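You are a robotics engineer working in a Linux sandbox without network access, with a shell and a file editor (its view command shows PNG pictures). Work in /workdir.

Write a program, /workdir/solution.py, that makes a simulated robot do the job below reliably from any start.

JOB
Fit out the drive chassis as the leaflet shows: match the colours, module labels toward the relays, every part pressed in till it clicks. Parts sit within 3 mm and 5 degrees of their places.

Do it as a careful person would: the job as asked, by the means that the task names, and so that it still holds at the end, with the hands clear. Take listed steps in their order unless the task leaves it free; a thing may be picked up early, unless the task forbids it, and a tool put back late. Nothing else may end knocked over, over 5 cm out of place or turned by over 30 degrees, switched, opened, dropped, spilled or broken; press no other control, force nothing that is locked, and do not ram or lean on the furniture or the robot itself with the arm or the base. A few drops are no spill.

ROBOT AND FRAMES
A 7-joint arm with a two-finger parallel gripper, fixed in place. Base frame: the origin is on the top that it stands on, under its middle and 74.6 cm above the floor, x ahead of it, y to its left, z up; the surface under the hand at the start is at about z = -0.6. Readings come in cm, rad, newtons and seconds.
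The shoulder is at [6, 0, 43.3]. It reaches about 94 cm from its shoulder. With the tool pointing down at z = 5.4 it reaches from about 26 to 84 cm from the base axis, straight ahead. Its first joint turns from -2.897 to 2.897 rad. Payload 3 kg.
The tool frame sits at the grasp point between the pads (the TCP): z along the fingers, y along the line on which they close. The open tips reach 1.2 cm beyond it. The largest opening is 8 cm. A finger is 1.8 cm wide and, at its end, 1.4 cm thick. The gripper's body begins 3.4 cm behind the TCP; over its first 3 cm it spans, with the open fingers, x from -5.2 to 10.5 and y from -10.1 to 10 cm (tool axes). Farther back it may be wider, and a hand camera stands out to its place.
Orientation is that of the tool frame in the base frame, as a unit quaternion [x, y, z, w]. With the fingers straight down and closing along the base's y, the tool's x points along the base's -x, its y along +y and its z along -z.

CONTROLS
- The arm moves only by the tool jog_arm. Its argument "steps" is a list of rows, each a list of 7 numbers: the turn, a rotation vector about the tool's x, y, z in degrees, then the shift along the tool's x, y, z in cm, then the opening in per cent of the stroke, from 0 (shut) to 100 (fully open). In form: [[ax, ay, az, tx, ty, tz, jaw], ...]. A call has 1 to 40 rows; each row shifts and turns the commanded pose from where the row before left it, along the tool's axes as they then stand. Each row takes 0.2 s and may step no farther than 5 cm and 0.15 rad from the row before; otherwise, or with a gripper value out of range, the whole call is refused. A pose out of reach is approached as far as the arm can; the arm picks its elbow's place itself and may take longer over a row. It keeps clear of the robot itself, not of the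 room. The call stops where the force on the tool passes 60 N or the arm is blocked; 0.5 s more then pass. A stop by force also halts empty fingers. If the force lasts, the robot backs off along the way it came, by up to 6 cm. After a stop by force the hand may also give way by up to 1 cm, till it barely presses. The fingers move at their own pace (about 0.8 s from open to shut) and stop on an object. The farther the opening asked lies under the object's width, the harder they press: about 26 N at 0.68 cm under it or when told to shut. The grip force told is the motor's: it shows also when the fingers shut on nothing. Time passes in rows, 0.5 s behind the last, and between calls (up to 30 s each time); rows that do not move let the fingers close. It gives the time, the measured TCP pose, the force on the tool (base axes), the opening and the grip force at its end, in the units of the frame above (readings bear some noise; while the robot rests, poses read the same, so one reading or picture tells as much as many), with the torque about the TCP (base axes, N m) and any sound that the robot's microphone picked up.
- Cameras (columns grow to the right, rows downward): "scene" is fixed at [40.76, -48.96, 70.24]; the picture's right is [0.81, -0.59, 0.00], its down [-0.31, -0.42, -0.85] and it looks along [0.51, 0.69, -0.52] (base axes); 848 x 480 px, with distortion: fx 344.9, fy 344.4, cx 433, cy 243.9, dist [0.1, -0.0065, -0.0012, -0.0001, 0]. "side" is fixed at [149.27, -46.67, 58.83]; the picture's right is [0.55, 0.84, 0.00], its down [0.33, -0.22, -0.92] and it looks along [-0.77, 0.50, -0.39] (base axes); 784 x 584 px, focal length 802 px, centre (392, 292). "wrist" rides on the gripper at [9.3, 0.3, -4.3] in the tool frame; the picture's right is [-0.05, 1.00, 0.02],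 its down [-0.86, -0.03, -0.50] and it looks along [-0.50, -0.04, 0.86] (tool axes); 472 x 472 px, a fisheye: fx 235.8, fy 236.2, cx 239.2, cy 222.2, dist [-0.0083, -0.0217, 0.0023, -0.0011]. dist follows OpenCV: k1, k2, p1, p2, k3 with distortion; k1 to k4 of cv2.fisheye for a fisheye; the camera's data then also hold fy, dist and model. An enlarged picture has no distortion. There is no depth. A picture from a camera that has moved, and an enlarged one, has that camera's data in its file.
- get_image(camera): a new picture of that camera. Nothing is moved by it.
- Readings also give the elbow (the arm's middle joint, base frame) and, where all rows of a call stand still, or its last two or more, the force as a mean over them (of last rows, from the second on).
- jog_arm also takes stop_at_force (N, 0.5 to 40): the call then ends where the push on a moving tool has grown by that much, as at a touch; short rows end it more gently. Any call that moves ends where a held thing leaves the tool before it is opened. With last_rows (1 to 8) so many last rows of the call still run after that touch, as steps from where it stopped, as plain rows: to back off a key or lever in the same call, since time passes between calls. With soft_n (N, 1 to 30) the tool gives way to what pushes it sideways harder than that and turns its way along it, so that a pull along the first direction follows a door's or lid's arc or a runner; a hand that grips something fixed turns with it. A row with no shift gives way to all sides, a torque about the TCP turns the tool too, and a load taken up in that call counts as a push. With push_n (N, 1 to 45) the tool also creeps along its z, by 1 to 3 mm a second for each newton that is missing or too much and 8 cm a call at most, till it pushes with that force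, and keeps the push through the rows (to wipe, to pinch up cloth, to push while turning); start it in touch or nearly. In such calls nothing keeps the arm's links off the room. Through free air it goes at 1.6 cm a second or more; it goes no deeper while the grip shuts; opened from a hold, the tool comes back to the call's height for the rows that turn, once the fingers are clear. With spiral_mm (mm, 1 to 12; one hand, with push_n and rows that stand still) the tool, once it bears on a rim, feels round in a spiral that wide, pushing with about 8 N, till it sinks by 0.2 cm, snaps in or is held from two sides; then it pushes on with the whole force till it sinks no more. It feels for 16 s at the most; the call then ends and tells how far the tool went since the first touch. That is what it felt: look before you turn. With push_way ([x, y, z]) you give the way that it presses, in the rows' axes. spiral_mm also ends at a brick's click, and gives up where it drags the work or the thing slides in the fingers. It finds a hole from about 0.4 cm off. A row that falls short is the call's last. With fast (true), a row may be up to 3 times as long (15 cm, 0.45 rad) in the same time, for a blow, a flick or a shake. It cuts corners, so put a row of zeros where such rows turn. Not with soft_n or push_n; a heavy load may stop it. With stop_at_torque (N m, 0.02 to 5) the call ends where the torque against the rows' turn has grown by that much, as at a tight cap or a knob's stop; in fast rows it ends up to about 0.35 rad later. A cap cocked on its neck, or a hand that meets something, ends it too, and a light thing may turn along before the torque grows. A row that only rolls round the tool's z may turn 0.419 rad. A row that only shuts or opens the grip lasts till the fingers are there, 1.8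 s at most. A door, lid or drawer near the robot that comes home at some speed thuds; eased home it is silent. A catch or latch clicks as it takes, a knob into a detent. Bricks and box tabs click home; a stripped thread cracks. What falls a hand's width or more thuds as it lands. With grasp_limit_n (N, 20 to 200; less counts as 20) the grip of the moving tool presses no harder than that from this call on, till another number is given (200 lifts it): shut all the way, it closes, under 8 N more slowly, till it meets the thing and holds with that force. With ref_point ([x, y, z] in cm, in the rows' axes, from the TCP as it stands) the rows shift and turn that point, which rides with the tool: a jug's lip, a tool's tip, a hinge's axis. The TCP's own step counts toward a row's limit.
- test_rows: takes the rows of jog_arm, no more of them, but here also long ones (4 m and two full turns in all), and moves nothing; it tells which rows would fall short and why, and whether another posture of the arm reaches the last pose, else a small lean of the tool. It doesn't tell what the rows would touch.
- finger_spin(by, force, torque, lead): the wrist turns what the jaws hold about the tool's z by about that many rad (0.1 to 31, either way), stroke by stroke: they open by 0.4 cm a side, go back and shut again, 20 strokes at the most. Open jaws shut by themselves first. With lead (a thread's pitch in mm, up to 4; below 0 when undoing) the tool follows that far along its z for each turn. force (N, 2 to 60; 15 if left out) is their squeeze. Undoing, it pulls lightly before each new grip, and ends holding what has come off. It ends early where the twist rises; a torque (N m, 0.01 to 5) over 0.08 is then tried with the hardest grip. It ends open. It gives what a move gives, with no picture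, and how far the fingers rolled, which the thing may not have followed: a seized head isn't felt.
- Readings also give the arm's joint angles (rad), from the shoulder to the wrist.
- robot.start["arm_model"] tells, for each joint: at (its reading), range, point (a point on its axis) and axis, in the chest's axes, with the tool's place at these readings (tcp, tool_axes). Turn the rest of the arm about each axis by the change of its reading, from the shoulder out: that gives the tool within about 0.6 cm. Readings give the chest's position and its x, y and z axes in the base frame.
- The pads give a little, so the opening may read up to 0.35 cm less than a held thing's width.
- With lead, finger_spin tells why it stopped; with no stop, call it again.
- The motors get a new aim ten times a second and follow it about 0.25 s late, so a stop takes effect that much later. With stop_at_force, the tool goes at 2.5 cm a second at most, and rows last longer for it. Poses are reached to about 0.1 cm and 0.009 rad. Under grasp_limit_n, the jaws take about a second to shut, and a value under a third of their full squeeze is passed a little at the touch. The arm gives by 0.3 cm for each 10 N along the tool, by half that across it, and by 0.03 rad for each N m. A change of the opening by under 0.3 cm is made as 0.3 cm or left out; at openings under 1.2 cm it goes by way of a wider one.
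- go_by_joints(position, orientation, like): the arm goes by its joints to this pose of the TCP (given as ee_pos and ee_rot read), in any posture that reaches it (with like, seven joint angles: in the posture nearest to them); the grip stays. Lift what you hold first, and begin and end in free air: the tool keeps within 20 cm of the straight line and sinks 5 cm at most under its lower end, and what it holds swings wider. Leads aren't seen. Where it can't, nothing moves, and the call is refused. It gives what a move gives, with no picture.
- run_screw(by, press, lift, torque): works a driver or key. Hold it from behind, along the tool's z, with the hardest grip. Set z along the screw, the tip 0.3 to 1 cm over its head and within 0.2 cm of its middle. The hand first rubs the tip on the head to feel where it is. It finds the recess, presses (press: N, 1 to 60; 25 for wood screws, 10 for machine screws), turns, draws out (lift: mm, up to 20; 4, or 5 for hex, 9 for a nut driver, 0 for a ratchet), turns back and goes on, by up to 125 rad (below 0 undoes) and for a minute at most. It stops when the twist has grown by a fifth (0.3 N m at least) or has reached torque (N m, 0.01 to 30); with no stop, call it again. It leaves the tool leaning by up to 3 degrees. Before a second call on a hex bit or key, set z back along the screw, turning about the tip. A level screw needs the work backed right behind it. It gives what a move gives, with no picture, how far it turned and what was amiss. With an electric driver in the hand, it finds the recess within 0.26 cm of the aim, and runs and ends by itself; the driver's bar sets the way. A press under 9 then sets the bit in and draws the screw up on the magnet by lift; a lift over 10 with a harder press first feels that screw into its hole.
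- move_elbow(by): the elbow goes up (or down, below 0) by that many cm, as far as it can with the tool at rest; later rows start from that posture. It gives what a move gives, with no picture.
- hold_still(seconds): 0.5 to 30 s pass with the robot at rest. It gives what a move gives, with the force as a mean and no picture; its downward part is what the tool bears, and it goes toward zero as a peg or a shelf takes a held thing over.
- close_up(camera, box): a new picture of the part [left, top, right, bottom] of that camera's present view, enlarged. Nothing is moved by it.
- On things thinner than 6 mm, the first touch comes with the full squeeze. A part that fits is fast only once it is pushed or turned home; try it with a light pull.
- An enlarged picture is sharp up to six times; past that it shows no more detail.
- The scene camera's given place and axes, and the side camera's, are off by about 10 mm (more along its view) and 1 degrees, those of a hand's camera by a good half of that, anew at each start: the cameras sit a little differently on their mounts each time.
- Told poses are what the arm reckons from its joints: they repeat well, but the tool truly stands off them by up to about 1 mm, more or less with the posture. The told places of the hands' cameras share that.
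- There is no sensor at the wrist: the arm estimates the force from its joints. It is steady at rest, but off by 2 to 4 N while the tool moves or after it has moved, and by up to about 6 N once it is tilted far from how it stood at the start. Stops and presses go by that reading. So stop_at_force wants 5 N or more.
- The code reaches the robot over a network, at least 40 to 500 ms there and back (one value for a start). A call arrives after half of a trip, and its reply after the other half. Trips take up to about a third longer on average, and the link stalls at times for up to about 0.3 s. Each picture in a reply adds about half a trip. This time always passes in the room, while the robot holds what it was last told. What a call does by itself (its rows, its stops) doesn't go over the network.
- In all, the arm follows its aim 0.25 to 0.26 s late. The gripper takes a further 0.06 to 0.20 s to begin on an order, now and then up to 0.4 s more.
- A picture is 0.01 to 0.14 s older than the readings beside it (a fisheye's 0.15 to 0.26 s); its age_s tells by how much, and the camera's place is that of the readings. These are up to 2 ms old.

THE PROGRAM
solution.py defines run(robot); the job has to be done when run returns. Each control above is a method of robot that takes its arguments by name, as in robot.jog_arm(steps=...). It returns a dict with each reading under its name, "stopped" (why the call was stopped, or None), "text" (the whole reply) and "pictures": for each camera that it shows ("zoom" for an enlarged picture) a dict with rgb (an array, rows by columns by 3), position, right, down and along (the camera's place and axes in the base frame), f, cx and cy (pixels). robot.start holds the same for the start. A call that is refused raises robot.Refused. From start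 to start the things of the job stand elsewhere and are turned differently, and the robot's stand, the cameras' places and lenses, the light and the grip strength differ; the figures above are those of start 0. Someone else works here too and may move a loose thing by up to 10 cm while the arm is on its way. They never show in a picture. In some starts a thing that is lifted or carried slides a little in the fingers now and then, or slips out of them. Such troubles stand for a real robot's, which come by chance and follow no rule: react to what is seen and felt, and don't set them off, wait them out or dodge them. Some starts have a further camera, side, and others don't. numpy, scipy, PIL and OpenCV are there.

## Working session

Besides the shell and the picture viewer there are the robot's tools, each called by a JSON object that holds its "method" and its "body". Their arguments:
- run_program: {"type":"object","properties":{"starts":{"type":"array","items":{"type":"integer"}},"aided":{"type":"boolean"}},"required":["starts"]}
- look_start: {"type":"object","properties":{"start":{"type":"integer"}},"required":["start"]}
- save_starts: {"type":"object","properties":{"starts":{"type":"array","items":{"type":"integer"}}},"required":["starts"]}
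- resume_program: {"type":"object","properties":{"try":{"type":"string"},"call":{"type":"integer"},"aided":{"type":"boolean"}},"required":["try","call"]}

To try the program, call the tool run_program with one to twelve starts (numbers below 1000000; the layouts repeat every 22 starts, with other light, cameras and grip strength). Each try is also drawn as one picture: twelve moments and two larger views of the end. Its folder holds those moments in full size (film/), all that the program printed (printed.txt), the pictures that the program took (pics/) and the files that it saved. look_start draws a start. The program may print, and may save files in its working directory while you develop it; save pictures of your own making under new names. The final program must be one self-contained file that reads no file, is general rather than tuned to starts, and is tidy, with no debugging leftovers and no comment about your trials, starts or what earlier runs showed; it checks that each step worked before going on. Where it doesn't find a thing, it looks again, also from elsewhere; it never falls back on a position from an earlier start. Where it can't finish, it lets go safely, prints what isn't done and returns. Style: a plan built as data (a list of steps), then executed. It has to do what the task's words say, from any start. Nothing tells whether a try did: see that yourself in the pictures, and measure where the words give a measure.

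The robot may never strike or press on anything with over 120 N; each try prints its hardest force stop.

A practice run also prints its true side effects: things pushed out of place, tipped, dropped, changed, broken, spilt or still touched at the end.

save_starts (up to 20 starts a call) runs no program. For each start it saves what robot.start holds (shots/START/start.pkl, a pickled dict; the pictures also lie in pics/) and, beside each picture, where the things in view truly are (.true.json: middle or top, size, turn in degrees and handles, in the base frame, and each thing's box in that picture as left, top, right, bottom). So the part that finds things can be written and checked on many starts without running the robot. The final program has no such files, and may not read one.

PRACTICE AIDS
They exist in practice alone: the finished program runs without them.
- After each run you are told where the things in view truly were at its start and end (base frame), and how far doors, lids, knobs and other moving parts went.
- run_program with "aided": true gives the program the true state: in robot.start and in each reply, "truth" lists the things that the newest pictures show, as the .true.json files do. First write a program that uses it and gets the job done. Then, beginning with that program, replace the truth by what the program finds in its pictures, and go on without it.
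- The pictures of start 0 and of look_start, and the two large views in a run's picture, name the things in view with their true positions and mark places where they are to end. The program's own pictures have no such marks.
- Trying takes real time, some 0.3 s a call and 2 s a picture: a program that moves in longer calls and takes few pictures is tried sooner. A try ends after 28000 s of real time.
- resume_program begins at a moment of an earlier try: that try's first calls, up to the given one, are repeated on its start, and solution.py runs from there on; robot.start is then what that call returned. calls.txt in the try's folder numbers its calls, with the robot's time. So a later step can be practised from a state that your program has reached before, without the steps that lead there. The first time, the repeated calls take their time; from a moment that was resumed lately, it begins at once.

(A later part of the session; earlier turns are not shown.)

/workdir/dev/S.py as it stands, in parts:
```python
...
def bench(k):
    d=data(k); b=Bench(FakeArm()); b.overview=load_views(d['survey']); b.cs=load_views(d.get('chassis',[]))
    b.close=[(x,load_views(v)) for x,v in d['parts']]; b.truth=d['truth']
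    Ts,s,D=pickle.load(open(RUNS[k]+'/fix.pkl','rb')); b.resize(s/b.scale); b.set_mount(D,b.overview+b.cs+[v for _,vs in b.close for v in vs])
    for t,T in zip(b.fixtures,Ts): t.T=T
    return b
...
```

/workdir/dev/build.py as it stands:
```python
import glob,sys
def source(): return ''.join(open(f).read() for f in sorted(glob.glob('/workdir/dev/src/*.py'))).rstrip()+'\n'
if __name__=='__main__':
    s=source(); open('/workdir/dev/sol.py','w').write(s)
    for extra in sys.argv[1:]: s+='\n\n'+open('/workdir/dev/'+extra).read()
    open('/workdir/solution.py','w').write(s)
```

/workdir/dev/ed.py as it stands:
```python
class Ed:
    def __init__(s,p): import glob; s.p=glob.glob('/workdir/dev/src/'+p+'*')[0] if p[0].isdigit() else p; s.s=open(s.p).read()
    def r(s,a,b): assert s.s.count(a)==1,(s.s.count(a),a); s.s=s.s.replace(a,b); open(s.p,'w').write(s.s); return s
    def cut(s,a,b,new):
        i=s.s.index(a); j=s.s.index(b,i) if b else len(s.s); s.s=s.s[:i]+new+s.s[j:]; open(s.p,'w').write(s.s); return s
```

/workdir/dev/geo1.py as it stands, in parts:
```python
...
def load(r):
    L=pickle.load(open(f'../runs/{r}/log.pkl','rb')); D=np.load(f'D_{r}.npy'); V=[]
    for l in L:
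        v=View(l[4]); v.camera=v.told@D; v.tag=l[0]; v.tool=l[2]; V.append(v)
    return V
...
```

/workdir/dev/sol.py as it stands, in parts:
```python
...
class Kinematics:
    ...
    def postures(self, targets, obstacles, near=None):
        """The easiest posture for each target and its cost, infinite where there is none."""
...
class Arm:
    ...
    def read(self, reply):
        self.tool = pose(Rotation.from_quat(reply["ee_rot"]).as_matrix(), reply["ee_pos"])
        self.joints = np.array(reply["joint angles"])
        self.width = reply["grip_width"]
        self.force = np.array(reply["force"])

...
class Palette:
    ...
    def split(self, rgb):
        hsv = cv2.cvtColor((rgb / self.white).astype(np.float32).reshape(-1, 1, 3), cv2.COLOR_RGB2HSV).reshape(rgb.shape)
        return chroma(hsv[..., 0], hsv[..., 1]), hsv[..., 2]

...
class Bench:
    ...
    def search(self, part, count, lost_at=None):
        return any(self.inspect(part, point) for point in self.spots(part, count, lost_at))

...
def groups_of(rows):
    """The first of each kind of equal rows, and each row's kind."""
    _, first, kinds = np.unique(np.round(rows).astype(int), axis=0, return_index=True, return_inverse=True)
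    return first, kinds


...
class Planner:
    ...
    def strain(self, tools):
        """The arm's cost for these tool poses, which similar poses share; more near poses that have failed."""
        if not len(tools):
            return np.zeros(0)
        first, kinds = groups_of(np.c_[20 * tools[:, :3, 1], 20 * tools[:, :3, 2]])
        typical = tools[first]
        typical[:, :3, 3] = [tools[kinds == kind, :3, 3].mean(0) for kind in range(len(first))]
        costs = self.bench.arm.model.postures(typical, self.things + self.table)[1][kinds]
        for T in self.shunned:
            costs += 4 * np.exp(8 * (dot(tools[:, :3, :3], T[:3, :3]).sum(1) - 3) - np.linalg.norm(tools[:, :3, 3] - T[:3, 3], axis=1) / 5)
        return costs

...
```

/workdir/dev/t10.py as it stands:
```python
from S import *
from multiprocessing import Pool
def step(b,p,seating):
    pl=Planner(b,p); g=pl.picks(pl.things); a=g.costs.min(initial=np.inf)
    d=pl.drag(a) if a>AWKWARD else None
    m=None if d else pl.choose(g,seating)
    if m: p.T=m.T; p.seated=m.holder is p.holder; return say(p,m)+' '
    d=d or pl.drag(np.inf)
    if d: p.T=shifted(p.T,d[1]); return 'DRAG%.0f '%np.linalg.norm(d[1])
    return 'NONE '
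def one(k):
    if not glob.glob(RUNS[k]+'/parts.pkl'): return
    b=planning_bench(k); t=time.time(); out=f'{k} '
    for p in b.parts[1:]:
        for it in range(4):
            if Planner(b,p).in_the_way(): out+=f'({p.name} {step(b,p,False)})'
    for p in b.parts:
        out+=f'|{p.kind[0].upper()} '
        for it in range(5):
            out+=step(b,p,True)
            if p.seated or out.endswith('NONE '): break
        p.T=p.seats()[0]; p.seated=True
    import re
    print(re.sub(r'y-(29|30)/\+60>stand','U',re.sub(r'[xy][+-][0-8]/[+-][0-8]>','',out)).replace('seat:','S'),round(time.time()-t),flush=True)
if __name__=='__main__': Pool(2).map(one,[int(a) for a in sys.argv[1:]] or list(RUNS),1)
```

View /workdir/start0/pics/000_side.png

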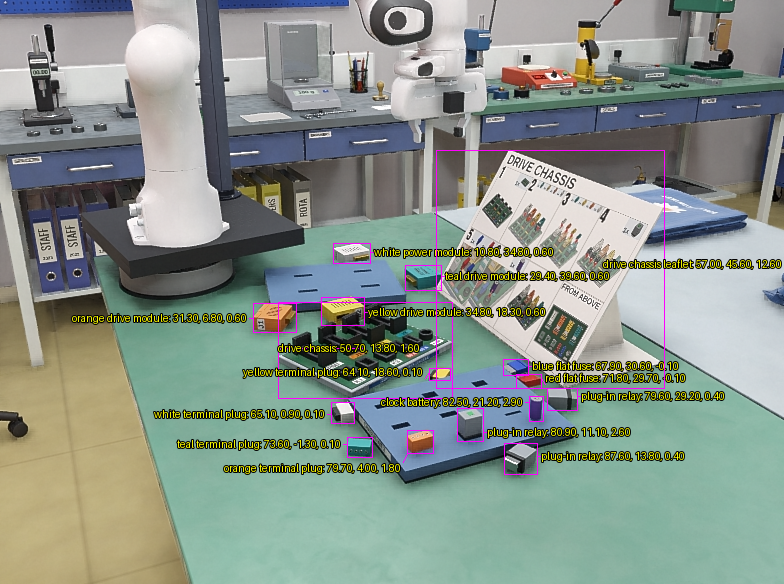

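```bash
cd /workdir/dev && export OMP_NUM_THREADS=1 OPENBLAS_NUM_THREADS=1 && cat truth.py && python3 - <<'E'
import truth, numpy as np, json, glob
for k in range(24):
    seen={}
    for f in glob.glob(f'/workdir/shots/{k}/pics/*.true.json'):
        d=json.load(open(f)); d=d.get('things',d) if isinstance(d,dict) else d
        for t in d: seen[(t['name'],tuple(t['centre']))]=t
    for t in seen.values():
        c=np.array(t['centre']); r=np.linalg.norm(c-(6,0,43.3))
        if r>87 and any(w in t['name'] for w in ('plug','relay','fuse','battery','module')) and 'tray' not in t['name']: print(k,t['name'],c,round(r,1),'bearing',round(np.degrees(np.arctan2(c[1],c[0]-6))),'yaw',t['yaw'],t['tilt'],t['size'])
E
```

```text
import json, glob, pickle, numpy as np
def things(i):
    T={}
    for f in glob.glob(f'/workdir/shots/{i}/pics/*.true.json'):
        for t in json.load(open(f))['things']:
            T[(t['name'],tuple(t['centre']))]=t
    return list(T.values())
def start(i): return pickle.load(open(f'/workdir/shots/{i}/start.pkl','rb'))
0 plug-in relay [87.6 13.8  0.4] 93.2 bearing 10 yaw 105.0 91 [2.1, 2.7, 4.1]
0 plug-in relay [79.6 29.2  0.4] 90.1 bearing 22 yaw -130.0 91 [2.1, 2.7, 4.1]
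0 clock battery [82.5 21.2  2.9] 89.1 bearing 15 yaw -165.0 0 [1.6, 1.6, 3.2]
1 white terminal plug [63.  52.1  0.2] 88.4 bearing 42 yaw -141.0 90 [1.5, 3.1, 2.6]
2 white terminal plug [37.1 69.8  0.2] 87.7 bearing 66 yaw -64.0 90 [1.6, 3.2, 2.7]
2 teal terminal plug [28.4 74.   0.2] 88.5 bearing 73 yaw 129.0 90 [1.6, 3.2, 2.7]
5 white terminal plug [60.  59.8  0.2] 91.4 bearing 48 yaw -136.0 90 [1.6, 3.2, 2.7]
5 orange terminal plug [63.5 52.2  0.2] 88.8 bearing 42 yaw 71.0 90 [1.6, 3.2, 2.7]
5 teal terminal plug [67.5 47.6  0.7] 88.7 bearing 38 yaw 49.0 180 [1.6, 3.2, 2.7]
8 orange terminal plug [78.  30.3  0.5] 89.1 bearing 23 yaw -101.0 90 [1.5, 3.1, 2.6]
8 blue flat fuse [73.3 47.4  0.2] 92.9 bearing 35 yaw 46.0 85 [1.2, 2.9, 3.1]
9 orange terminal plug [24.7 76.3  0.2] 89.6 bearing 76 yaw 91.0 90 [1.6, 3.1, 2.6]
11 white terminal plug [35.  70.8  0. ] 87.9 bearing 68 yaw -128.0 90 [1.5, 3.1, 2.6]
12 white terminal plug [40.3 71.6  0.4] 90.2 bearing 64 yaw -165.0 90 [1.6, 3.1, 2.6]
12 orange terminal plug [27.9 79.6  0.4] 93.0 bearing 75 yaw 165.0 90 [1.6, 3.1, 2.6]
14 white terminal plug [62.3 57.6  0.7] 91.1 bearing 46 yaw 173.0 90 [1.5, 3.1, 2.6]
14 orange terminal plug [57.4 61.8  0.7] 91.0 bearing 50 yaw 5.0 90 [1.5, 3.1, 2.6]
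16 white terminal plug [31.9 71.1 -0.1] 87.2 bearing 70 yaw -134.0 90 [1.6, 3.1, 2.6]
17 teal terminal plug [31.2 73.1  0.6] 88.3 bearing 71 yaw -45.0 90 [1.5, 3.0, 2.5]
18 teal terminal plug [31.5 72.5  0.3] 88.1 bearing 71 yaw -137.0 90 [1.6, 3.2, 2.7]
19 white power module [80.3 43.1  3.2] 94.8 bearing 30 yaw -118.0 15 [2.5, 6.2, 6.0]
19 orange drive module [70.8 44.2  3.8] 87.8 bearing 34 yaw -120.0 0 [2.5, 6.2, 6.0]
20 white terminal plug [62.4 56.1  0.3] 90.4 bearing 45 yaw -166.0 90 [1.6, 3.1, 2.7]
20 orange terminal plug [66.  52.5  0.3] 90.6 bearing 41 yaw 76.0 90 [1.6, 3.1, 2.7]
21 white terminal plug [61.8 61.9  0.5] 93.7 bearing 48 yaw -21.0 90 [1.5, 3.0, 2.5]
21 teal terminal plug [66.8 50.7  0.5] 90.0 bearing 40 yaw -168.0 90 [1.5, 3.0, 2.5]
22 plug-in relay [87.6 13.8  0.4] 93.2 bearing 10 yaw 105.0 91 [2.1, 2.7, 4.1]
22 plug-in relay [79.6 29.2  0.4] 90.1 bearing 22 yaw -130.0 91 [2.1, 2.7, 4.1]
22 clock battery [82.5 21.2  2.9] 89.1 bearing 15 yaw -165.0 0 [1.6, 1.6, 3.2]
23 white terminal plug [63.  52.1  0.2] 88.4 bearing 42 yaw -141.0 90 [1.5, 3.1, 2.6]
```

```bash
cd /workdir/dev && export OMP_NUM_THREADS=1 OPENBLAS_NUM_THREADS=1 && python3 - <<'E'
from ed import Ed
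Ed('80').cut("        first, kinds = groups_of(np.c_[20 * tools[:, :3, 1], 20 * tools[:, :3, 2]])\n        typical","        for T in self.shunned","""        model = self.bench.arm.model
        stretch = np.maximum(np.linalg.norm(tools[:, :3, 3] - model.shoulder, axis=1) - 82, 0) ** 2 / 5
        first, kinds = groups_of(np.c_[20 * tools[:, :3, 1], 20 * tools[:, :3, 2], stretch])
        costs = model.postures(tools[first], self.things + self.table)[1][kinds]
""")
E
python3 t10.py 110 131 118 129
```

```text
131 (red fuse DRAG4 )(red fuse DRAG4 )|M S1 |M lie:12 y+60/+60>stand:6 S1 |M y+60/+60>stand:7 S1 |M S1 |P NONE |P y+15/+15>lie:14 y+60/+60>stand:7 S1 |P S1 |P y+15/+15>lie:14 y+60/+60>stand:7 S1 |R S1 |R S3 |R S3 |F lie:19 y+45/+45>slot:12 S4 |F DRAG9 y+10/+10>lie:19 y+45/+45>slot:12 S4 |B S3  25
110 |M y+60/+60>stand:7 S1 |M DRAG6 y+60/+60>stand:8 S1 |M lie:12 y+60/+60>stand:6 S1 |M lie:12 y+60/+60>stand:6 S1 |P lie:14 y+60/+60>stand:9 S1 |P S1 |P DRAG3 lie:14 y+60/+60>stand:9 S1 |P DRAG3 y+60/+60>stand:10 S1 |R S1 |R y-15/-15>lie:16 y+60/+60>stand:8 S2 |R NONE |F DRAG2 z+4/+4>lie:25 y-37/-37>slot:12 S4 |F lie:17 y-37/-37>slot:11 S3 |B y+14/+14>S3  36
118 |M S1 |M S1 |M y+60/+60>stand:7 S1 |M S2 |P y+60/+60>stand:8 S1 |P y-22/-22!>lie:15 y-37/-37>stand:7 S1 |P S1 |P lie:13 y+52/+52>stand:7 S1 |R DRAG8 y-45/-45>stand:10 S1 |R S2 |R S2 |F DRAG8 y-37/-37>slot:12 S4 |F y+25/+25>lie:20 y+52/+52>slot:11 S3 |B S2  19
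129 (relay K3 z+0/+0>lie:16 )|M DRAG9 x+22/+22>S4 |M S2 |M y+60/+60>stand:7 S1 |M S1 |P lie:17 y+60/+60>stand:9 S1 |P lie:15 y+60/+60>stand:9 S1 |P S2 |P lie:15 y+60/+60>stand:9 S1 |R S2 |R DRAG7 lie:14 y+60/+60>stand:8 S2 |R y+60/+60>stand:8 S2 |F y+60/+60>slot:12 S5 |F lie:18 y+60/+60>slot:11 S4 |B S3  28
```

```bash
cd /workdir/dev && sed -i "s/    if m: p.T=m.T; p.seated=m.holder is p.holder; return say(p,m)+' '/    if m: s=say(p,m); p.T=m.T; p.seated=m.holder is p.holder; return s+' '/" t10.py && python3 build.py h.py && python3 -c "import ast;ast.parse(open('/workdir/solution.py').read())" && python3 -m pyflakes sol.py 2>&1 | head
```

```text
python3.13: No module named pyflakes
```

{"method": "run_program", "body": {"starts": [111,116,117,119], "aided": true}}

```text
start 111: the program ran to its end; ended at 1700 s after 1316 calls; force stops 0; side effects: none; picture: runs/015_start111/film.png
truly, at the start (base frame, cm): drive chassis middle [56.5, 22.2, 1.7], turned 154.0 degrees; white power module middle [43.8, -13.1, 0.7], turned 132.0 degrees; orange drive module middle [70.2, 4.9, 2.4], turned -80.0 degrees; yellow drive module middle [67.0, -11.2, 3.5], turned 101.0 degrees; teal drive module middle [42.0, -4.6, 0.7], turned 135.0 degrees; white terminal plug middle [63.0, 52.1, 0.2], turned -141.0 degrees; orange terminal plug middle [55.4, 54.0, 1.9], turned 99.0 degrees; yellow terminal plug middle [49.8, 46.8, 1.9], turned -77.0 degrees; teal terminal plug middle [65.2, 45.0, 0.2], turned 129.0 degrees; plug-in relay middle [51.1, 41.2, 2.6], turned -77.0 degrees; plug-in relay middle [48.4, 52.4, 2.6], turned -77.0 degrees; plug-in relay middle [37.7, 32.7, 0.5], turned 178.0 degrees; red flat fuse middle [33.0, 55.8, -0.1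], turned -50.0 degrees; blue flat fuse middle [42.1, 44.0, 2.0], turned -77.0 degrees; clock battery middle [38.0, 53.1, 3.0], turned -34.0 degrees; drive chassis leaflet middle [25.5, 16.3, 12.7], turned 105.0 degrees
truly, at the end (base frame, cm): drive chassis middle [56.5, 22.2, 1.7], turned 154.0 degrees; white power module middle [62.2, 15.6, 4.1], turned 154.0 degrees; orange drive module middle [57.4, 18.0, 4.1], turned 154.0 degrees; yellow drive module middle [52.6, 20.3, 4.1], turned 154.0 degrees; teal drive module middle [47.8, 22.6, 4.1], turned 154.0 degrees; white terminal plug middle [61.7, 14.5, 7.6], turned -26.0 degrees; orange terminal plug middle [56.8, 16.8, 7.6], turned 154.0 degrees; yellow terminal plug middle [52.0, 19.2, 7.6], turned -26.0 degrees; teal terminal plug middle [47.2, 21.5, 7.6], turned -27.0 degrees; plug-in relay middle [62.6, 24.3, 3.1], turned -26.0 degrees; plug-in relay middle [59.0, 26.0, 3.2], turned -25.0 degrees; plug-in relay middle [66.2, 22.5, 3.1], turned 155.0 degrees; red flat fuse middle [55.8, 27.7, 2.6], turned 154.0 degrees; blue flat fuse middle [53.2, 28.9, 2.6], turned 154.0 degrees; clock battery middle [50.2, 30.3, 2.6], turned 32.0 degrees; blue t-shirt middle [-33.1, 22.3, 3.8], its own corners (two of the hem, then the upper outer ends) [[-42.2, 19.6, 0.0], [-32.4, 24.4, -0.4], [-38.6, 8.1, 0.6], [-41.0, 26.9, -0.4]], the middle of its top edge [-21.5, 21.1, -0.1], 12% lying open
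1316 1554 +++++++++++++- 759:it doesn't lie where it did; 1120:a move was refused: it found; 1121:a move was refused: it found; 1122:a move was refused: it found; 1200:a move was refused: it found; 1201:a move was refused: it found; 1202:a move was refused: it found; 1256:a move was refused: it found; 1258:a move was refused: it found; 1259:a move was refused: it found; 1313:a move was refused: it found; 1315:a move was r

start 116: the program ran to its end; ended at 2101 s after 1692 calls; force stops 0; side effects: none; picture: runs/015_start116/film.png
truly, at the start (base frame, cm): drive chassis middle [48.5, 33.2, 2.2], turned 116.0 degrees; white power module middle [57.0, 0.5, 4.0], turned 138.0 degrees; orange drive module middle [67.7, 21.7, 1.2], turned -39.0 degrees; yellow drive module middle [68.9, -3.2, 1.2], turned -73.0 degrees; teal drive module middle [48.4, -6.0, 1.2], turned -127.0 degrees; white terminal plug middle [40.5, 56.1, 2.4], turned 124.0 degrees; orange terminal plug middle [29.4, 63.3, 0.8], turned -163.0 degrees; yellow terminal plug middle [34.2, 52.5, 2.4], turned -60.0 degrees; teal terminal plug middle [50.4, 56.2, 0.8], turned -144.0 degrees; plug-in relay middle [37.1, 47.5, 3.2], turned 115.0 degrees; plug-in relay middle [31.4, 57.5, 3.2], turned -60.0 degrees; plug-in relay middle [23.1, 39.6, 1.0], turned -50.0 degrees; red flat fuse middle [13.0, 58.0, 0.5], turned -46.0 degrees; blue flat fuse middle [18.2, 47.9, 0.5], turned -145.0 degrees; clock battery middle [21.1, 54.1, 3.5], turned -75.0 degrees; drive chassis leaflet middle [21.4, 17.3, 13.2], turned 120.0 degrees
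truly, at the end (base frame, cm): drive chassis middle [48.5, 33.2, 2.2], turned 116.0 degrees; white power module middle [48.9, 24.4, 4.6], turned 116.0 degrees; orange drive module middle [46.6, 29.3, 4.6], turned 116.0 degrees; yellow drive module middle [44.2, 34.1, 4.6], turned 116.0 degrees; teal drive module middle [41.9, 38.9, 4.6], turned 116.0 degrees; white terminal plug middle [47.8, 23.9, 8.1], turned -64.0 degrees; orange terminal plug middle [45.5, 28.7, 8.1], turned -64.0 degrees; yellow terminal plug middle [43.1, 33.6, 8.1], turned -63.0 degrees; teal terminal plug middle [40.7, 38.4, 8.2], turned -64.0 degrees; plug-in relay middle [52.9, 34.7, 3.6], turned -65.0 degrees; plug-in relay middle [54.6, 31.1, 3.6], turned -64.0 degrees; plug-in relay middle [56.4, 27.4, 3.6], turned -64.0 degrees; red flat fuse middle [51.3, 37.9, 3.2], turned -63.0 degrees; blue flat fuse middle [50.0, 40.6, 3.2], turned -62.0 degrees; clock battery middle [48.6, 43.5, 3.2], turned -68.0 degrees
1692 1882 +++++++++++++- 193:the held thing left the tool; 835:stopped in row 1: the held t; 860:the held thing left the tool; 994:the held thing left the tool; 1059:the arm can't get there; 1234:stopped in row 7: the held t; 1447:a move was refused: it found; 1448:a move was refused: it found; 1449:a move was refused: it found; 1530:a move was refused: it found; 1531:a move was refused: it found; 1532:a move was refused:

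start 117: the program ran to its end; ended at 2160 s after 1740 calls; force stops 0; side effects: none; picture: runs/015_start117/film.png
truly, at the start (base frame, cm): drive chassis middle [46.8, 37.7, 1.7], turned -144.0 degrees; white power module middle [46.9, 14.7, 3.5], turned 127.0 degrees; orange drive module middle [67.6, 26.6, 0.7], turned 115.0 degrees; yellow drive module middle [61.3, 15.6, 3.5], turned 127.0 degrees; teal drive module middle [51.8, 8.3, 3.5], turned 127.0 degrees; white terminal plug middle [41.8, 59.6, 0.2], turned -23.0 degrees; orange terminal plug middle [36.8, 68.9, 0.2], turned 140.0 degrees; yellow terminal plug middle [26.9, 56.6, 1.9], turned -55.0 degrees; teal terminal plug middle [38.6, 63.1, 0.2], turned -26.0 degrees; plug-in relay middle [30.3, 51.9, 2.6], turned -55.0 degrees; plug-in relay middle [18.9, 64.5, 0.5], turned -145.0 degrees; plug-in relay middle [23.6, 47.2, 2.6], turned 131.0 degrees; red flat fuse middle [9.1, 55.0, 0.0], turned 27.0 degrees; blue flat fuse middle [30.8, 44.7, 0.0], turned 32.0 degrees; clock battery middle [14.4, 57.1, 3.0], turned -117.0 degrees; chassis plug board middle [25.7, 55.8, 0.4], turned 125.0 degrees
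truly, at the end (base frame, cm): drive chassis middle [46.8, 37.7, 1.7], turned -144.0 degrees; white power module middle [55.3, 39.7, 4.1], turned -144.0 degrees; orange drive module middle [60.0, -7.2, 0.7], turned -176.0 degrees; yellow drive module middle [46.6, 33.4, 4.1], turned -144.0 degrees; teal drive module middle [42.3, 30.2, 4.1], turned -144.0 degrees; white terminal plug middle [56.0, 38.6, 7.6], turned 35.0 degrees; orange terminal plug middle [36.8, 68.9, 0.2], turned 140.0 degrees; yellow terminal plug middle [47.3, 32.4, 7.6], turned 37.0 degrees; teal terminal plug middle [43.0, 29.2, 7.6], turned 38.0 degrees; plug-in relay middle [51.1, 46.5, 3.1], turned -143.0 degrees; plug-in relay middle [44.5, 41.8, 3.1], turned 36.0 degrees; plug-in relay middle [47.8, 44.2, 3.1], turned -144.0 degrees; red flat fuse middle [41.6, 39.7, 2.7], turned 35.0 degrees; blue flat fuse middle [39.3, 38.0, 2.7], turned -145.0 degrees; clock battery middle [36.6, 36.1, 2.6], turned -21.0 degrees
1740 1844 +-+++-+++++++- 183:it can't be made out in the ; 319:the held thing left the tool; 443:it didn't come down where it; 518:the held thing left the tool; 694:the held thing left the tool; 824:stopped in row 3: the held t; 1132:a move was refused: it found; 1135:a move was refused: it found; 1136:a move was refused: it found; 1495:a move was refused: it found; 1496:a move was refused: it found; 1497:a move was refus

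start 119: the program ran to its end; ended at 1775 s after 1303 calls; force stops 0; side effects: none; picture: runs/015_start119/film.png
truly, at the start (base frame, cm): drive chassis middle [37.0, 47.0, 1.6], turned 133.0 degrees; white power module middle [46.6, 25.6, 3.5], turned 127.0 degrees; orange drive module middle [56.3, 32.8, 3.5], turned 127.0 degrees; yellow drive module middle [50.9, 39.7, 2.4], turned -49.0 degrees; teal drive module middle [51.5, 19.1, 3.5], turned 127.0 degrees; white terminal plug middle [28.3, 71.9, 0.2], turned 65.0 degrees; orange terminal plug middle [24.6, 76.4, 0.2], turned 91.0 degrees; yellow terminal plug middle [15.2, 62.0, 1.9], turned -39.0 degrees; teal terminal plug middle [24.3, 64.0, 1.9], turned -39.0 degrees; plug-in relay middle [24.6, 54.4, 0.4], turned 8.0 degrees; plug-in relay middle [10.7, 65.6, 2.6], turned -39.0 degrees; plug-in relay middle [14.6, 51.9, 2.6], turned -39.0 degrees; red flat fuse middle [7.4, 57.7, 1.9], turned 141.0 degrees; blue flat fuse middle [1.8, 52.7, -0.1], turned -23.0 degrees; clock battery middle [4.9, 59.2, 2.9], turned -73.0 degrees; chassis module board middle [53.9, 25.9, 0.4], turned 127.0 degrees
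truly, at the end (base frame, cm): drive chassis middle [37.0, 47.0, 1.6], turned 133.0 degrees; white power module middle [40.0, 38.7, 4.0], turned 133.0 degrees; orange drive module middle [36.3, 42.7, 4.0], turned 133.0 degrees; yellow drive module middle [32.6, 46.6, 4.0], turned 133.0 degrees; teal drive module middle [28.9, 50.6, 4.0], turned 133.0 degrees; white terminal plug middle [39.1, 37.8, 7.6], turned 132.0 degrees; orange terminal plug middle [35.4, 41.8, 7.6], turned -47.0 degrees; yellow terminal plug middle [31.7, 45.8, 7.6], turned 133.0 degrees; teal terminal plug middle [28.0, 49.7, 7.6], turned -48.0 degrees; plug-in relay middle [46.4, 43.8, 3.1], turned -47.0 degrees; plug-in relay middle [43.6, 46.8, 3.1], turned 132.0 degrees; plug-in relay middle [40.8, 49.7, 3.1], turned -48.0 degrees; red flat fuse middle [38.3, 52.4, 2.6], turned 132.0 degrees; blue flat fuse middle [36.3, 54.6, 2.6], turned 131.0 degrees; clock battery middle [34.1, 57.0, 2.6], turned -77.0 degrees
1303 1573 +++++++++++++- 1049:a move was refused: it found; 1050:a move was refused: it found; 1051:a move was refused: it found; 1133:a move was refused: it found; 1134:a move was refused: it found; 1135:a move was refused: it found; 1217:a move was refused: it found; 1218:a move was refused: it found; 1219:a move was refused: it found; 1301:a move was refused: it found; 1302:a move was refused: it found; 1303:a move was
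```

View /workdir/runs/015_start119/film.png

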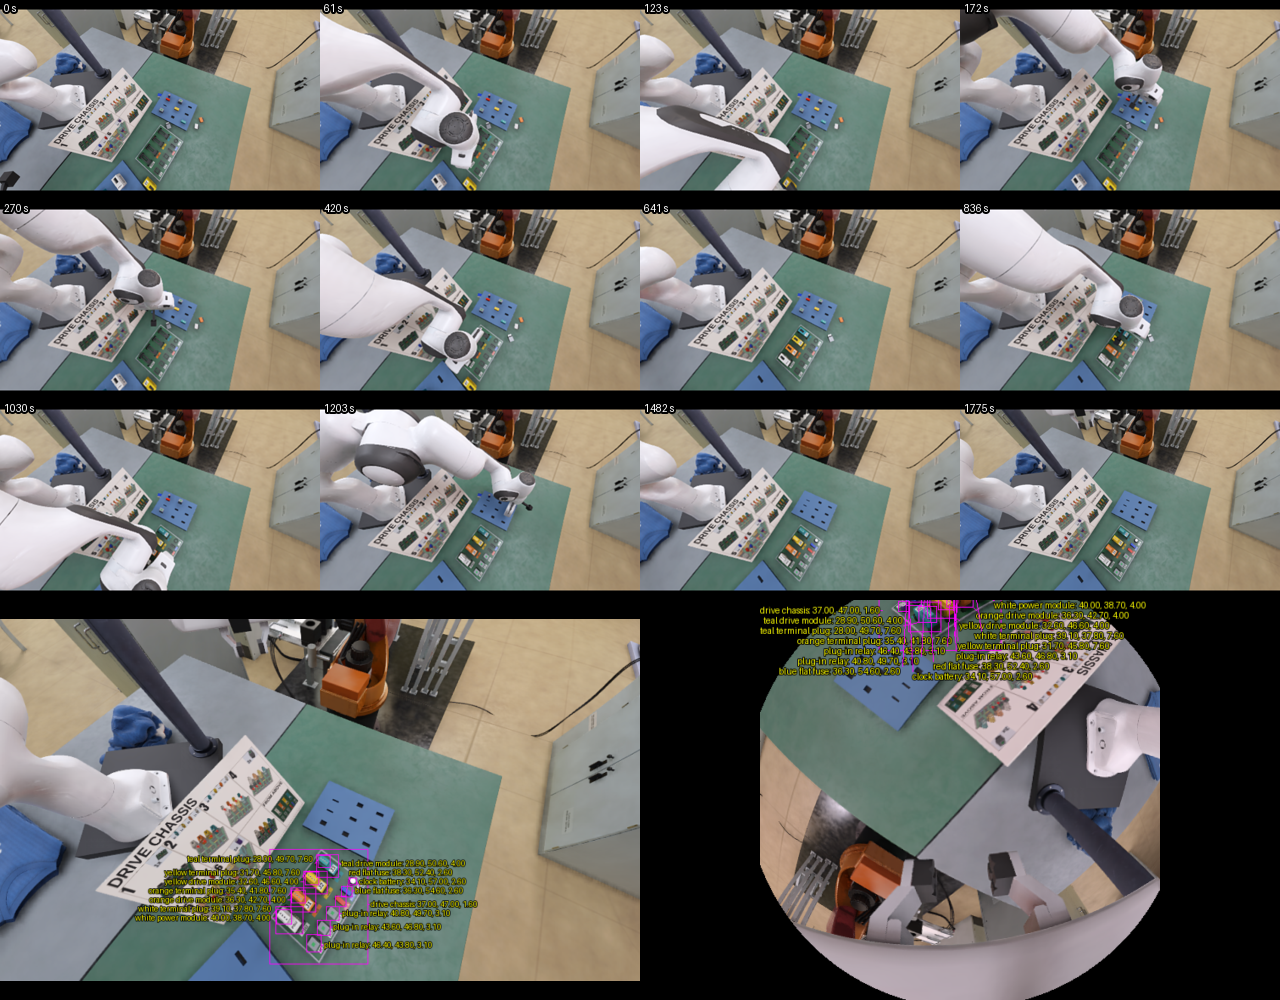

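```bash
cd /workdir/runs && grep -E "PLAN|DRAG|SETBACK|push|CHECK|let go|REFUSED" 015_start119/log.txt | cut -c1-170 | sed 's/ tcp.*//; s/let go at.*in holder/let go/' | tail -75
```

```text
[476]   push True True peak 19.1 left -0.03
[477]   let go [ 0.   -0.02 -0.04] click True
[480]   CHECK white plug True 0.93
[480] PLAN orange plug y-8/-7 o1.6 w3.10>lie:15
[502]   let go [-32.22  -4.84  -5.68] click False
[504] PLAN orange plug y-30/+60 o1.6 w3.10>stand:7
[529]   let go [-32.24  -4.8   -5.09] click False
[531] PLAN orange plug x+0/+0 o1.6 w1.55>seat:1
[562]   push True True peak 17.2 left -0.04
[563]   let go [-0.04  0.04 -0.04] click True
[566]   CHECK orange plug True 0.95
[566] PLAN yellow plug x-1/+0 o1.6 w1.55>seat:1
[595]   push True True peak 14.4 left -0.06
[596]   let go [-0.02 -0.01 -0.06] click True
[599]   CHECK yellow plug True 0.91
[599] PLAN teal plug x-2/+0 o1.6 w1.55>seat:1
[627]   push True True peak 15.6 left -0.08
[628]   let go [ 0.02 -0.06 -0.08] click True
[631]   CHECK teal plug True 0.96
[631] PLAN relay K1 y+0/+0 o1.6 w2.71>lie:12
[653]   let go [-19.5    2.9   -0.72] click False
[655] PLAN relay K1 y-30/+60 o1.6 w2.71>stand:7
[679]   let go [-19.36   2.95   0.32] click False
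[681] PLAN relay K1 x+0/+0 o1.6 w2.13>seat:1
[716]   push True True peak 18.4 left -0.03
[717]   let go [ 0.02  0.01 -0.03] click True
[720]   CHECK relay K1 True 0.98
[720] PLAN relay K2 x-2/+0 o1.6 w2.13>seat:2
[752]   push True True peak 21.8 left 0.02
[753]   let go [-0.02  0.01  0.02] click True
[756]   CHECK relay K2 True 0.87
[756] PLAN relay K3 x+0/+0 o1.6 w2.13>seat:2
[791]   push True True peak 28.0 left 0.04
[792]   let go [0.02 0.01 0.04] click True
[795]   CHECK relay K3 True 0.88
[795] PLAN red fuse y+0/+0 o1.6 w2.91>slot:8
[818]   let go [30.56  4.2  -0.76] click False
[820] PLAN red fuse x+0/+0 o1.6 w1.16>seat:3
[849]   push True True peak 14.4 left -0.02
[850]   let go [ 0.01  0.   -0.02] click True
[853]   CHECK red fuse True 0.97
[853] DRAG blue fuse inf ('[ 1.84 52.69  1.48] up[ 0.  0. -1.]', array([-5.91,  1.04,  0.  ]))
[868] PLAN blue fuse y+46/-37 o1.6 w2.91>slot:10
[896]   let go [21.52  3.29 -0.65] click False
[898] PLAN blue fuse x+0/+0 o1.6 w1.16>seat:3
[934]   push True True peak 22.3 left -0.00
[935]   let go [-0.04  0.05 -0.  ] click True
[938]   CHECK blue fuse True 0.96
[938] PLAN battery x+7/+7 o1.6 w1.63>seat:2
[963]   push True True peak 3.2 left -0.06
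[964]   let go [ 0.03 -0.02 -0.06] click True
[1049]    REFUSED go_by_joints it found no way there; nothing moved
[1049] SETBACK a move was refused: it found no way there; nothing moved
[1050]    REFUSED go_by_joints it found no way there; nothing moved
[1050] SETBACK a move was refused: it found no way there; nothing moved
[1051]    REFUSED go_by_joints it found no way there; nothing moved
[1051] SETBACK a move was refused: it found no way there; nothing moved
[1133]    REFUSED go_by_joints it found no way there; nothing moved
[1133] SETBACK a move was refused: it found no way there; nothing moved
[1134]    REFUSED go_by_joints it found no way there; nothing moved
[1134] SETBACK a move was refused: it found no way there; nothing moved
[1135]    REFUSED go_by_joints it found no way there; nothing moved
[1135] SETBACK a move was refused: it found no way there; nothing moved
[1217]    REFUSED go_by_joints it found no way there; nothing moved
[1217] SETBACK a move was refused: it found no way there; nothing moved
[1218]    REFUSED go_by_joints it found no way there; nothing moved
[1218] SETBACK a move was refused: it found no way there; nothing moved
[1219]    REFUSED go_by_joints it found no way there; nothing moved
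[1219] SETBACK a move was refused: it found no way there; nothing moved
[1301]    REFUSED go_by_joints it found no way there; nothing moved
[1301] SETBACK a move was refused: it found no way there; nothing moved
[1302]    REFUSED go_by_joints it found no way there; nothing moved
[1302] SETBACK a move was refused: it found no way there; nothing moved
[1303]    REFUSED go_by_joints it found no way there; nothing moved
[1303] SETBACK a move was refused: it found no way there; nothing moved
```

```bash
cd /workdir/runs && cat > /workdir/dev/lg <<'E'
#!/bin/bash
# lg run from to [pattern-to-drop]
awk -v a=$2 -v b=$3 '{n=substr($1,2,length($1)-2)+0; if(substr($1,1,1)!="[") n=m; m=n; if(n>=a&&n<=b) print}' /workdir/runs/$1/log.txt | grep -vE "${4:-ZZZZ}" | sed 's/  */ /g' | cut -c1-${W:-170}
E
chmod +x /workdir/dev/lg; for r in 116 117; do echo == $r; grep -nE "left the tool|thud" 015_start$r/log.txt | grep -v SETBACK | grep '\[' | cut -d: -f1 | while read n; do head -$n 015_start$r/log.txt | grep PLAN | tail -1 | sed 's/  */ /g' | cut -c1-110; head -$n 015_start$r/log.txt | grep -v truth| tail -4 | sed 's/  */ /g' | cut -c1-190; done; done
```

```text
== 116
[181] PLAN white module x+0/+0 o1.6 w2.50>seat:1 tcp[0. 0.79 0.3 ] to[48.9 24.36 4.61] 208
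[190] . jog 1 [56.4 -0.12 4.29] F [-1. -0. -0.] w 2.48 68 
[191] . jog 6 [56.41 -0.14 6.27] F [-0. 1. 0.] w 2.48 68 
[192] . jog 6 [56.4 -0.15 13.27] F [-1. -1. -2.] w 2.48 68 
[193] . go_ 0 [50.28 20.53 13.36] F [-1. -2. 0.] w 0.0 38 stopped: the held thing left the tool
[821] PLAN relay K1 y+45/-45 o1.6 w2.69>stand:6 tcp[0.96 0. 0.86] to[63. 4. 3.93] 985
[832] . jog 8 8 [63.8 4.48 3.84] F [-3. -0. 1.] w 4.32 0 
[833] . jog 1 [63.8 4.49 3.84] F [-3. -0. 1.] w 2.59 68 
[834] . jog 5 [63.77 4.49 5.89] F [-2. 0. 1.] w 2.59 0 
[835] . jog 6 [63.79 4.48 6.12] F [-3. 1. 0.] w 0.0 53 stopped in row 1: the held thing left the tool
[844] PLAN relay K1 y+46/-45 o1.6 w2.69>stand:6 tcp[0.96 0. 0.86] to[63. 4. 3.93] 1002
[857] . go_ 0 [63.91 4.64 15.82] F [-3. 1. -0.] w 2.52 68 
[858] . go_ 0 [63.75 4.22 15.59] F [-5. -0. 1.] w 2.52 68 
[859] . go_ 0 [64.03 4.03 15.83] F [-3. -0. 1.] w 2.52 68 
[860] . go_ 0 [64.1 4.07 13.83] F [-3. -0. -0.] w 0.0 50 stopped: the held thing left the tool
[981] PLAN relay K3 y+14/+15 o1.6 w2.69>stand:8 tcp[-0.08 0. 0.94] to[37.5 53.5 3.93] 1185
[991] . jog 1 [37.07 47.54 4.08] F [-0. 1. -1.] w 2.59 68 
[992] . jog 6 [37.12 47.63 6.07] F [-3. -0. -2.] w 2.59 68 
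[993] . jog 6 [37.07 47.52 13.08] F [-2. -1. -1.] w 2.59 68 
[994] . go_ 0 [37.71 52.94 13.42] F [-2. 2. -0.] w 0.0 47 stopped: the held thing left the tool
[1214] PLAN blue fuse y-40/+44 o1.6 w2.88>slot:11 tcp[1.07 0. 1.35] to[37.6 61.12 2.52] 1446
[1231] . hol 0 [38.12 60.23 13.33] F [-4. -1. 2.] w 2.77 67 
[1232] measure 0.94 d[-0.12 -0.03 0.03] r[-1.3 2.2 -1.4] [37.6 61.07 11.87] up[-0.04 0.03 1. ]
[1233] refit plug tray 0.88 d[-0.02 -0.06 -0.01] r[0. 0. 0.]
[1234] . jog 14 15 [38.11 60.26 9.98] F [-2. 1. 1.] w 0.0 52 stopped in row 7: the held thing left the tool
== 117
[301] PLAN orange module y-30/+60 o1.6 w6.14>stand:6 tcp[0.82 0. 0.94] to[ 60. -18.5 2.43] 357
[316] . jog 6 [ 62.38 -16.03 3.55] F [-0. -2. -0.] w 6.14 24 
[317] . jog 7 [ 62.37 -16. 11.5 ] F [-1. -3. 0.] w 6.14 24 
[318] . go_ 0 [ 62.37 -16.02 15.32] F [-0. -2. -0.] w 6.14 25 
[319] . go_ 0 [ 60.16 -16.09 14.88] F [ 1. -1. 0.] w 0.43 0 heard: thud stopped: the held thing left the tool
[504] PLAN orange module y-29/+60 o1.6 w6.14>stand:7 tcp[-0.82 0. 0.94] to[ 54. -23. 2.43] 555
[515] . jog 6 [61.49 -8.73 3.55] F [-1. -2. -2.] w 6.14 24 
[516] . jog 8 [61.48 -8.74 12.05] F [-0. -3. -1.] w 6.14 24 
[517] . go_ 0 [61.43 -8.72 19.36] F [-2. -2. -1.] w 6.14 24 
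[518] . go_ 0 [60.39 -8.21 18.14] F [-1. -3. 1.] w 0.43 0 heard: thud stopped: the held thing left the tool
[677] PLAN white plug y-30/+60 o1.6 w3.07>stand:8 tcp[1.07 0. 0.67] to[58.5 10. 2.67] 750
[691] . jog 6 [62.29 18.97 5.22] F [ 1. -1. 1.] w 2.98 24 
[692] . jog 6 [62.28 18.95 11.71] F [ 0. -2. 1.] w 2.98 24 
[693] . go_ 0 [62.23 18.89 17.93] F [-1. -2. 1.] w 2.98 24 
[694] . go_ 0 [61.45 17.3 17.54] F [-2. -2. 0.] w 0.0 17 heard: thud stopped: the held thing left the tool
[812] PLAN yellow plug x-1/+0 o1.6 w1.53>seat:1 tcp[0. 0. 1.35] to[47.38 32.39 7.62] 882
[821] . jog 6 8 [26.91 56.63 3.22] F [-2. -1. 2.] w 3.16 0 
[822] . jog 1 [26.91 56.63 3.22] F [-2. -1. 3.] w 1.49 24 
[823] . jog 6 [26.89 56.63 5.27] F [-2. -1. -1.] w 1.49 24 
[824] . jog 6 [26.88 56.61 8.59] F [-1. -2. -1.] w 0.0 19 stopped in row 3: the held thing left the tool
```

```bash
cd /workdir/dev; ./lg 015_start117 160 200 "truth (?!orange)" | grep -vP "truth (?!orange drive)"; echo ...; ./lg 015_start117 301 330 | grep -vP "truth (?!orange drive)"
```

```text
[160] INSPECT relay K3 [18.5 64. 0.56] 0.92 [18.89 64.56 0.56] up[ 1. -0.01 -0.03]
[161] . go_ 0 [40.19 68.45 16.23] F [-2. -1. 1.] w 8.0 0 
[162] . hol 0 [40.15 68.48 16.25] F [-2. -1. 1.] w 8.0 0 
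[164] . go_ 0 [49.88 62.86 12.71] F [ 0. -2. 0.] w 8.0 0 
[165] . hol 0 [49.89 62.84 12.68] F [-0. -2. 0.] w 8.0 0 
[166] INSPECT white plug [41.5 59.5 0.56] 0.91 [41.85 59.61 0.26] up[ 1. -0. 0.]
[166] PLAN white module x+0/+0 o1.6 w2.49>seat:1 tcp[0. 0.79 1.09] to[55.34 39.71 4.06] 193
[167] . jog 1 [49.99 62.79 12.67] F [-0. -2. 0.] w 4.09 0 
[168] . go_ 0 [56.77 38.4 13.51] F [-0. -2. 0.] w 4.09 0 
[169] . go_ 0 [46.29 14.24 14.66] F [0. 1. 0.] w 4.09 0 
[170] . go_ 0 [46.38 14.25 11.11] F [ 1. -2. 2.] w 4.09 0 
[171] . hol 0 [46.37 14.24 11.12] F [ 1. -2. 1.] w 4.09 0 
[172] sight 0.91 d[-0.01 0. 0.01] r[ 0. -0. -0.1]
[173] . jog 6 12 [46.36 14.22 8.29] F [ 0. -2. 0.] w 4.09 0 
[174] sight 0.91 d[-0.01 0. 0. ] r[ 0. -0. 0.]
[175] . jog 1 [46.27 14.28 7.9 ] F [ 0. -2. 1.] w 4.09 0 
[176] . jog 14 8 [46.3 14.26 4.68] F [-1. -0. 2.] w 4.09 0 
[177] . jog 1 [46.32 14.26 4.68] F [-1. -1. 3.] w 2.48 24 
[178] . jog 6 [46.34 14.23 6.68] F [ 0. -2. -2.] w 2.48 24 
[179] . jog 6 [46.26 14.22 13.69] F [-1. -2. 0.] w 2.48 24 
[180] . go_ 0 [55.79 39.08 15.7 ] F [ 1. -2. -1.] w 2.48 24 
[181] . go_ 0 [55.82 39.07 13.66] F [ 0. -2. -0.] w 2.48 24 
[182] . hol 0 [55.82 39.07 13.67] F [ 0. -2. 0.] w 2.48 24 
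[183] SETBACK it can't be made out in the fingers
white module: it can't be made out in the fingers
[184] . jog 6 [55.75 39.06 15.68] F [-0. -2. -0.] w 2.48 24 
[185] . jog 3 [55.79 39.01 18.69] F [-3. -2. -1.] w 2.48 24 
[186] . go_ 0 [46.37 14.24 13.68] F [-1. -0. 0.] w 2.48 24 
[187] . hol 0 [46.35 14.24 13.65] F [-1. -0. 1.] w 2.48 24 
[188] . jog 14 10 [46.37 14.24 7.14] F [-0. -2. -1.] w 2.48 24 
[189] . jog 13 7 [46.34 14.22 6.85] F [-2. -2. 1.] w 2.48 24 stopped in row 4: touch
[190] . jog 1 [46.35 14.22 6.85] F [-1. -1. 1.] w 4.06 0 
[190] let go at [46.97 14.71 5.7 ] up[-0. 0. 1.] in holder [22.33 16.02 1.71] click False
[191] . jog 6 [46.31 14.28 8.79] F [-1. -2. 1.] w 4.06 0 
[192] . jog 3 [46.3 14.24 11.84] F [ 0. -1. 1.] w 4.06 0 
[193] . go_ 0 [57.46 -9.95 44.3 ] F [ 0. -2. 1.] w 4.06 0 
[194] . hol 0 [57.49 -9.9 44.25] F [ 0. -2. 2.] w 4.06 0 
[198] . go_ 0 [54.87 18.95 44.23] F [-0. -2. 2.] w 4.06 0 
[199] . hol 0 [54.88 18.86 44.24] F [ 0. -2. 1.] w 4.06 0 
...
[301] . jog 7 [ 60.76 -15.11 10.79] F [ 1. -2. 1.] w 7.32 0 
[301] PLAN orange module y-30/+60 o1.6 w6.14>stand:6 tcp[0.82 0. 0.94] to[ 60. -18.5 2.43] 357
[302] . jog 1 [ 60.77 -15.11 10.76] F [ 1. -2. 1.] w 7.72 0 
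[303] . go_ 0 [ 60.76 -15.08 13.01] F [ 0. -1. 1.] w 7.72 0 
[304] . go_ 0 [ 61.49 -15.75 12.79] F [-1. -1. 0.] w 7.72 0 
[305] . go_ 0 [ 61.95 -16.06 13.02] F [-1. -1. 1.] w 7.72 0 
[306] . go_ 0 [ 62.22 -16.13 12.81] F [-0. -2. 1.] w 7.72 0 
[307] . go_ 0 [ 62.34 -15.93 12.96] F [-1. -2. 2.] w 7.72 0 
[308] . go_ 0 [ 62.35 -16. 11.01] F [-0. -2. 1.] w 7.72 0 
[309] . hol 0 [ 62.31 -15.97 10.97] F [-0. -2. 1.] w 7.72 0 
[310] sight 0.97 d[ 0.05 -0.03 -0.01] r[ 0. 0. -0.]
[311] . jog 15 12 [ 62.34 -16.01 3.87] F [-0. -2. 1.] w 7.72 0 
[312] sight 0.96 d[ 0.02 -0.02 0.04] r[-0. -0. 0.1]
[313] . jog 1 [ 62.34 -16.02 3.68] F [ 1. -3. 2.] w 7.72 0 
[314] . jog 9 8 [ 62.35 -16.05 1.52] F [ 1. -2. 2.] w 7.72 0 
[315] truth orange drive module (61.5, -15.5, 0.7) 121.0 90
[315] . jog 1 [ 62.34 -16.04 1.52] F [ 0. -2. 3.] w 6.14 25 
[316] truth orange drive module (61.5, -15.5, 2.7) 155.0 90
[316] . jog 6 [ 62.38 -16.03 3.55] F [-0. -2. -0.] w 6.14 24 
[317] truth orange drive module (61.5, -15.5, 10.7) 6.0 90
[317] . jog 7 [ 62.37 -16. 11.5 ] F [-1. -3. 0.] w 6.14 24 
[318] truth orange drive module (61.5, -15.6, 14.5) 103.0 90
[318] . go_ 0 [ 62.37 -16.02 15.32] F [-0. -2. -0.] w 6.14 25 
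[319] truth orange drive module (64.8, -16.6, 1.6) -14.0 90
[319] . go_ 0 [ 60.16 -16.09 14.88] F [ 1. -1. 0.] w 0.43 0 heard: thud stopped: the held thing left the tool
[319] SETBACK the held thing left the tool; the commanded pose is now the measured one
orange module: the held thing left the tool; the commanded pose is now the measured one
[320] truth orange drive module (64.5, -16.2, 0.7) -101.0 90
[320] . jog 6 [ 60.08 -16.29 16.89] F [ 1. -2. 0.] w 0.0 18 
[321] . jog 3 [ 60.08 -16.31 19.87] F [-2. -2. -0.] w 0.0 19 
[322] . go_ 0 [ 62.4 -16.03 11.48] F [-2. -3. 1.] w 0.0 19 
[323] . hol 0 [ 62.39 -16.04 11.51] F [-2. -2. 2.] w 0.0 19 
[324] truth orange drive module (61.3, -9.3, 0.7) -98.0 90
[324] . jog 16 10 [ 62.28 -15.99 4.04] F [-0. 0. 1.] w 0.0 19 
[325] . jog 1 [ 62.26 -15.99 4. ] F [-0. -0. 1.] w 7.75 0 
[325] let go at [ 61.49 -15.53 3.26] up[ 1. -0. -0.] in holder [22.91 50.43 -0.85] click False
[326] . jog 6 [ 62.24 -16.03 6.07] F [-0. -2. 1.] w 7.75 0 
[327] . jog 5 [ 62.25 -15.99 11.04] F [-1. -4. 1.] w 7.75 0 
[328] . go_ 0 [ 62.36 -13.28 28.46] F [-1. -2. 2.] w 7.75 0 
[329] . go_ 0 [57.43 -9.86 44.24] F [ 0. -1. 1.] w 7.75 0 
[330] . hol 0 [57.44 -9.86 44.22] F [ 0. -1. 0.] w 7.75 0 grep: warning: ? at start of expression
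```

```bash
cd /workdir/dev; for r in 111 116 117 119; do echo == $r; grep -E "measure|PLAN" /workdir/runs/015_start$r/log.txt | python3 -c "
import sys,re,numpy as np
last=''
n=0
for l in sys.stdin:
    if 'PLAN' in l: last=re.sub(r' o1.6| w[\d.]+| tcp.*','',l.strip()); n+=1
    else:
        m=re.search(r'measure ([\d.]+) d\[(.*?)\] r\[(.*?)\]',l); d=np.array(m[2].split(),float); r=np.array(m[3].split(),float)
        if np.linalg.norm(d)>.17 or np.linalg.norm(r)>3.5: print(last,l.split()[0],m[1],d,r)
print(n,'moves')
"; grep -oE "w [12]\.[0-9]+ [0-9]+" /workdir/runs/015_start$r/log.txt | awk '{print $3}' | sort | uniq -c | sort -rn | head -2; done
```

```text
== 111
25 moves
    310 23
    175 0
== 116
    380 68
    196 0
== 117
    332 24
    192 0
== 119
[868] PLAN blue fuse y+46/-37>slot:10 [891] 0.78 [ 0.09 -0.04 -0.12] [-0.6 -4.2 -0.5]
[898] PLAN blue fuse x+0/+0>seat:3 [916] 0.84 [-0.07  0.04  0.33] [ 0.5 -1.  -1.5]
22 moves
    297 34
    197 0Traceback (most recent call last):
  File "<string>", line 8, in <module>
    m=re.search(r'measure ([\d.]+) d\[(.*?)\] r\[(.*?)\]',l); d=np.array(m[2].split(),float); r=np.array(m[3].split(),float)
                                                                         ~^^^
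TypeError: 'NoneType' object is not subscriptable
Traceback (most recent call last):
  File "<string>", line 8, in <module>
    m=re.search(r'measure ([\d.]+) d\[(.*?)\] r\[(.*?)\]',l); d=np.array(m[2].split(),float); r=np.array(m[3].split(),float)
                                                                         ~^^^
TypeError: 'NoneType' object is not subscriptable
```

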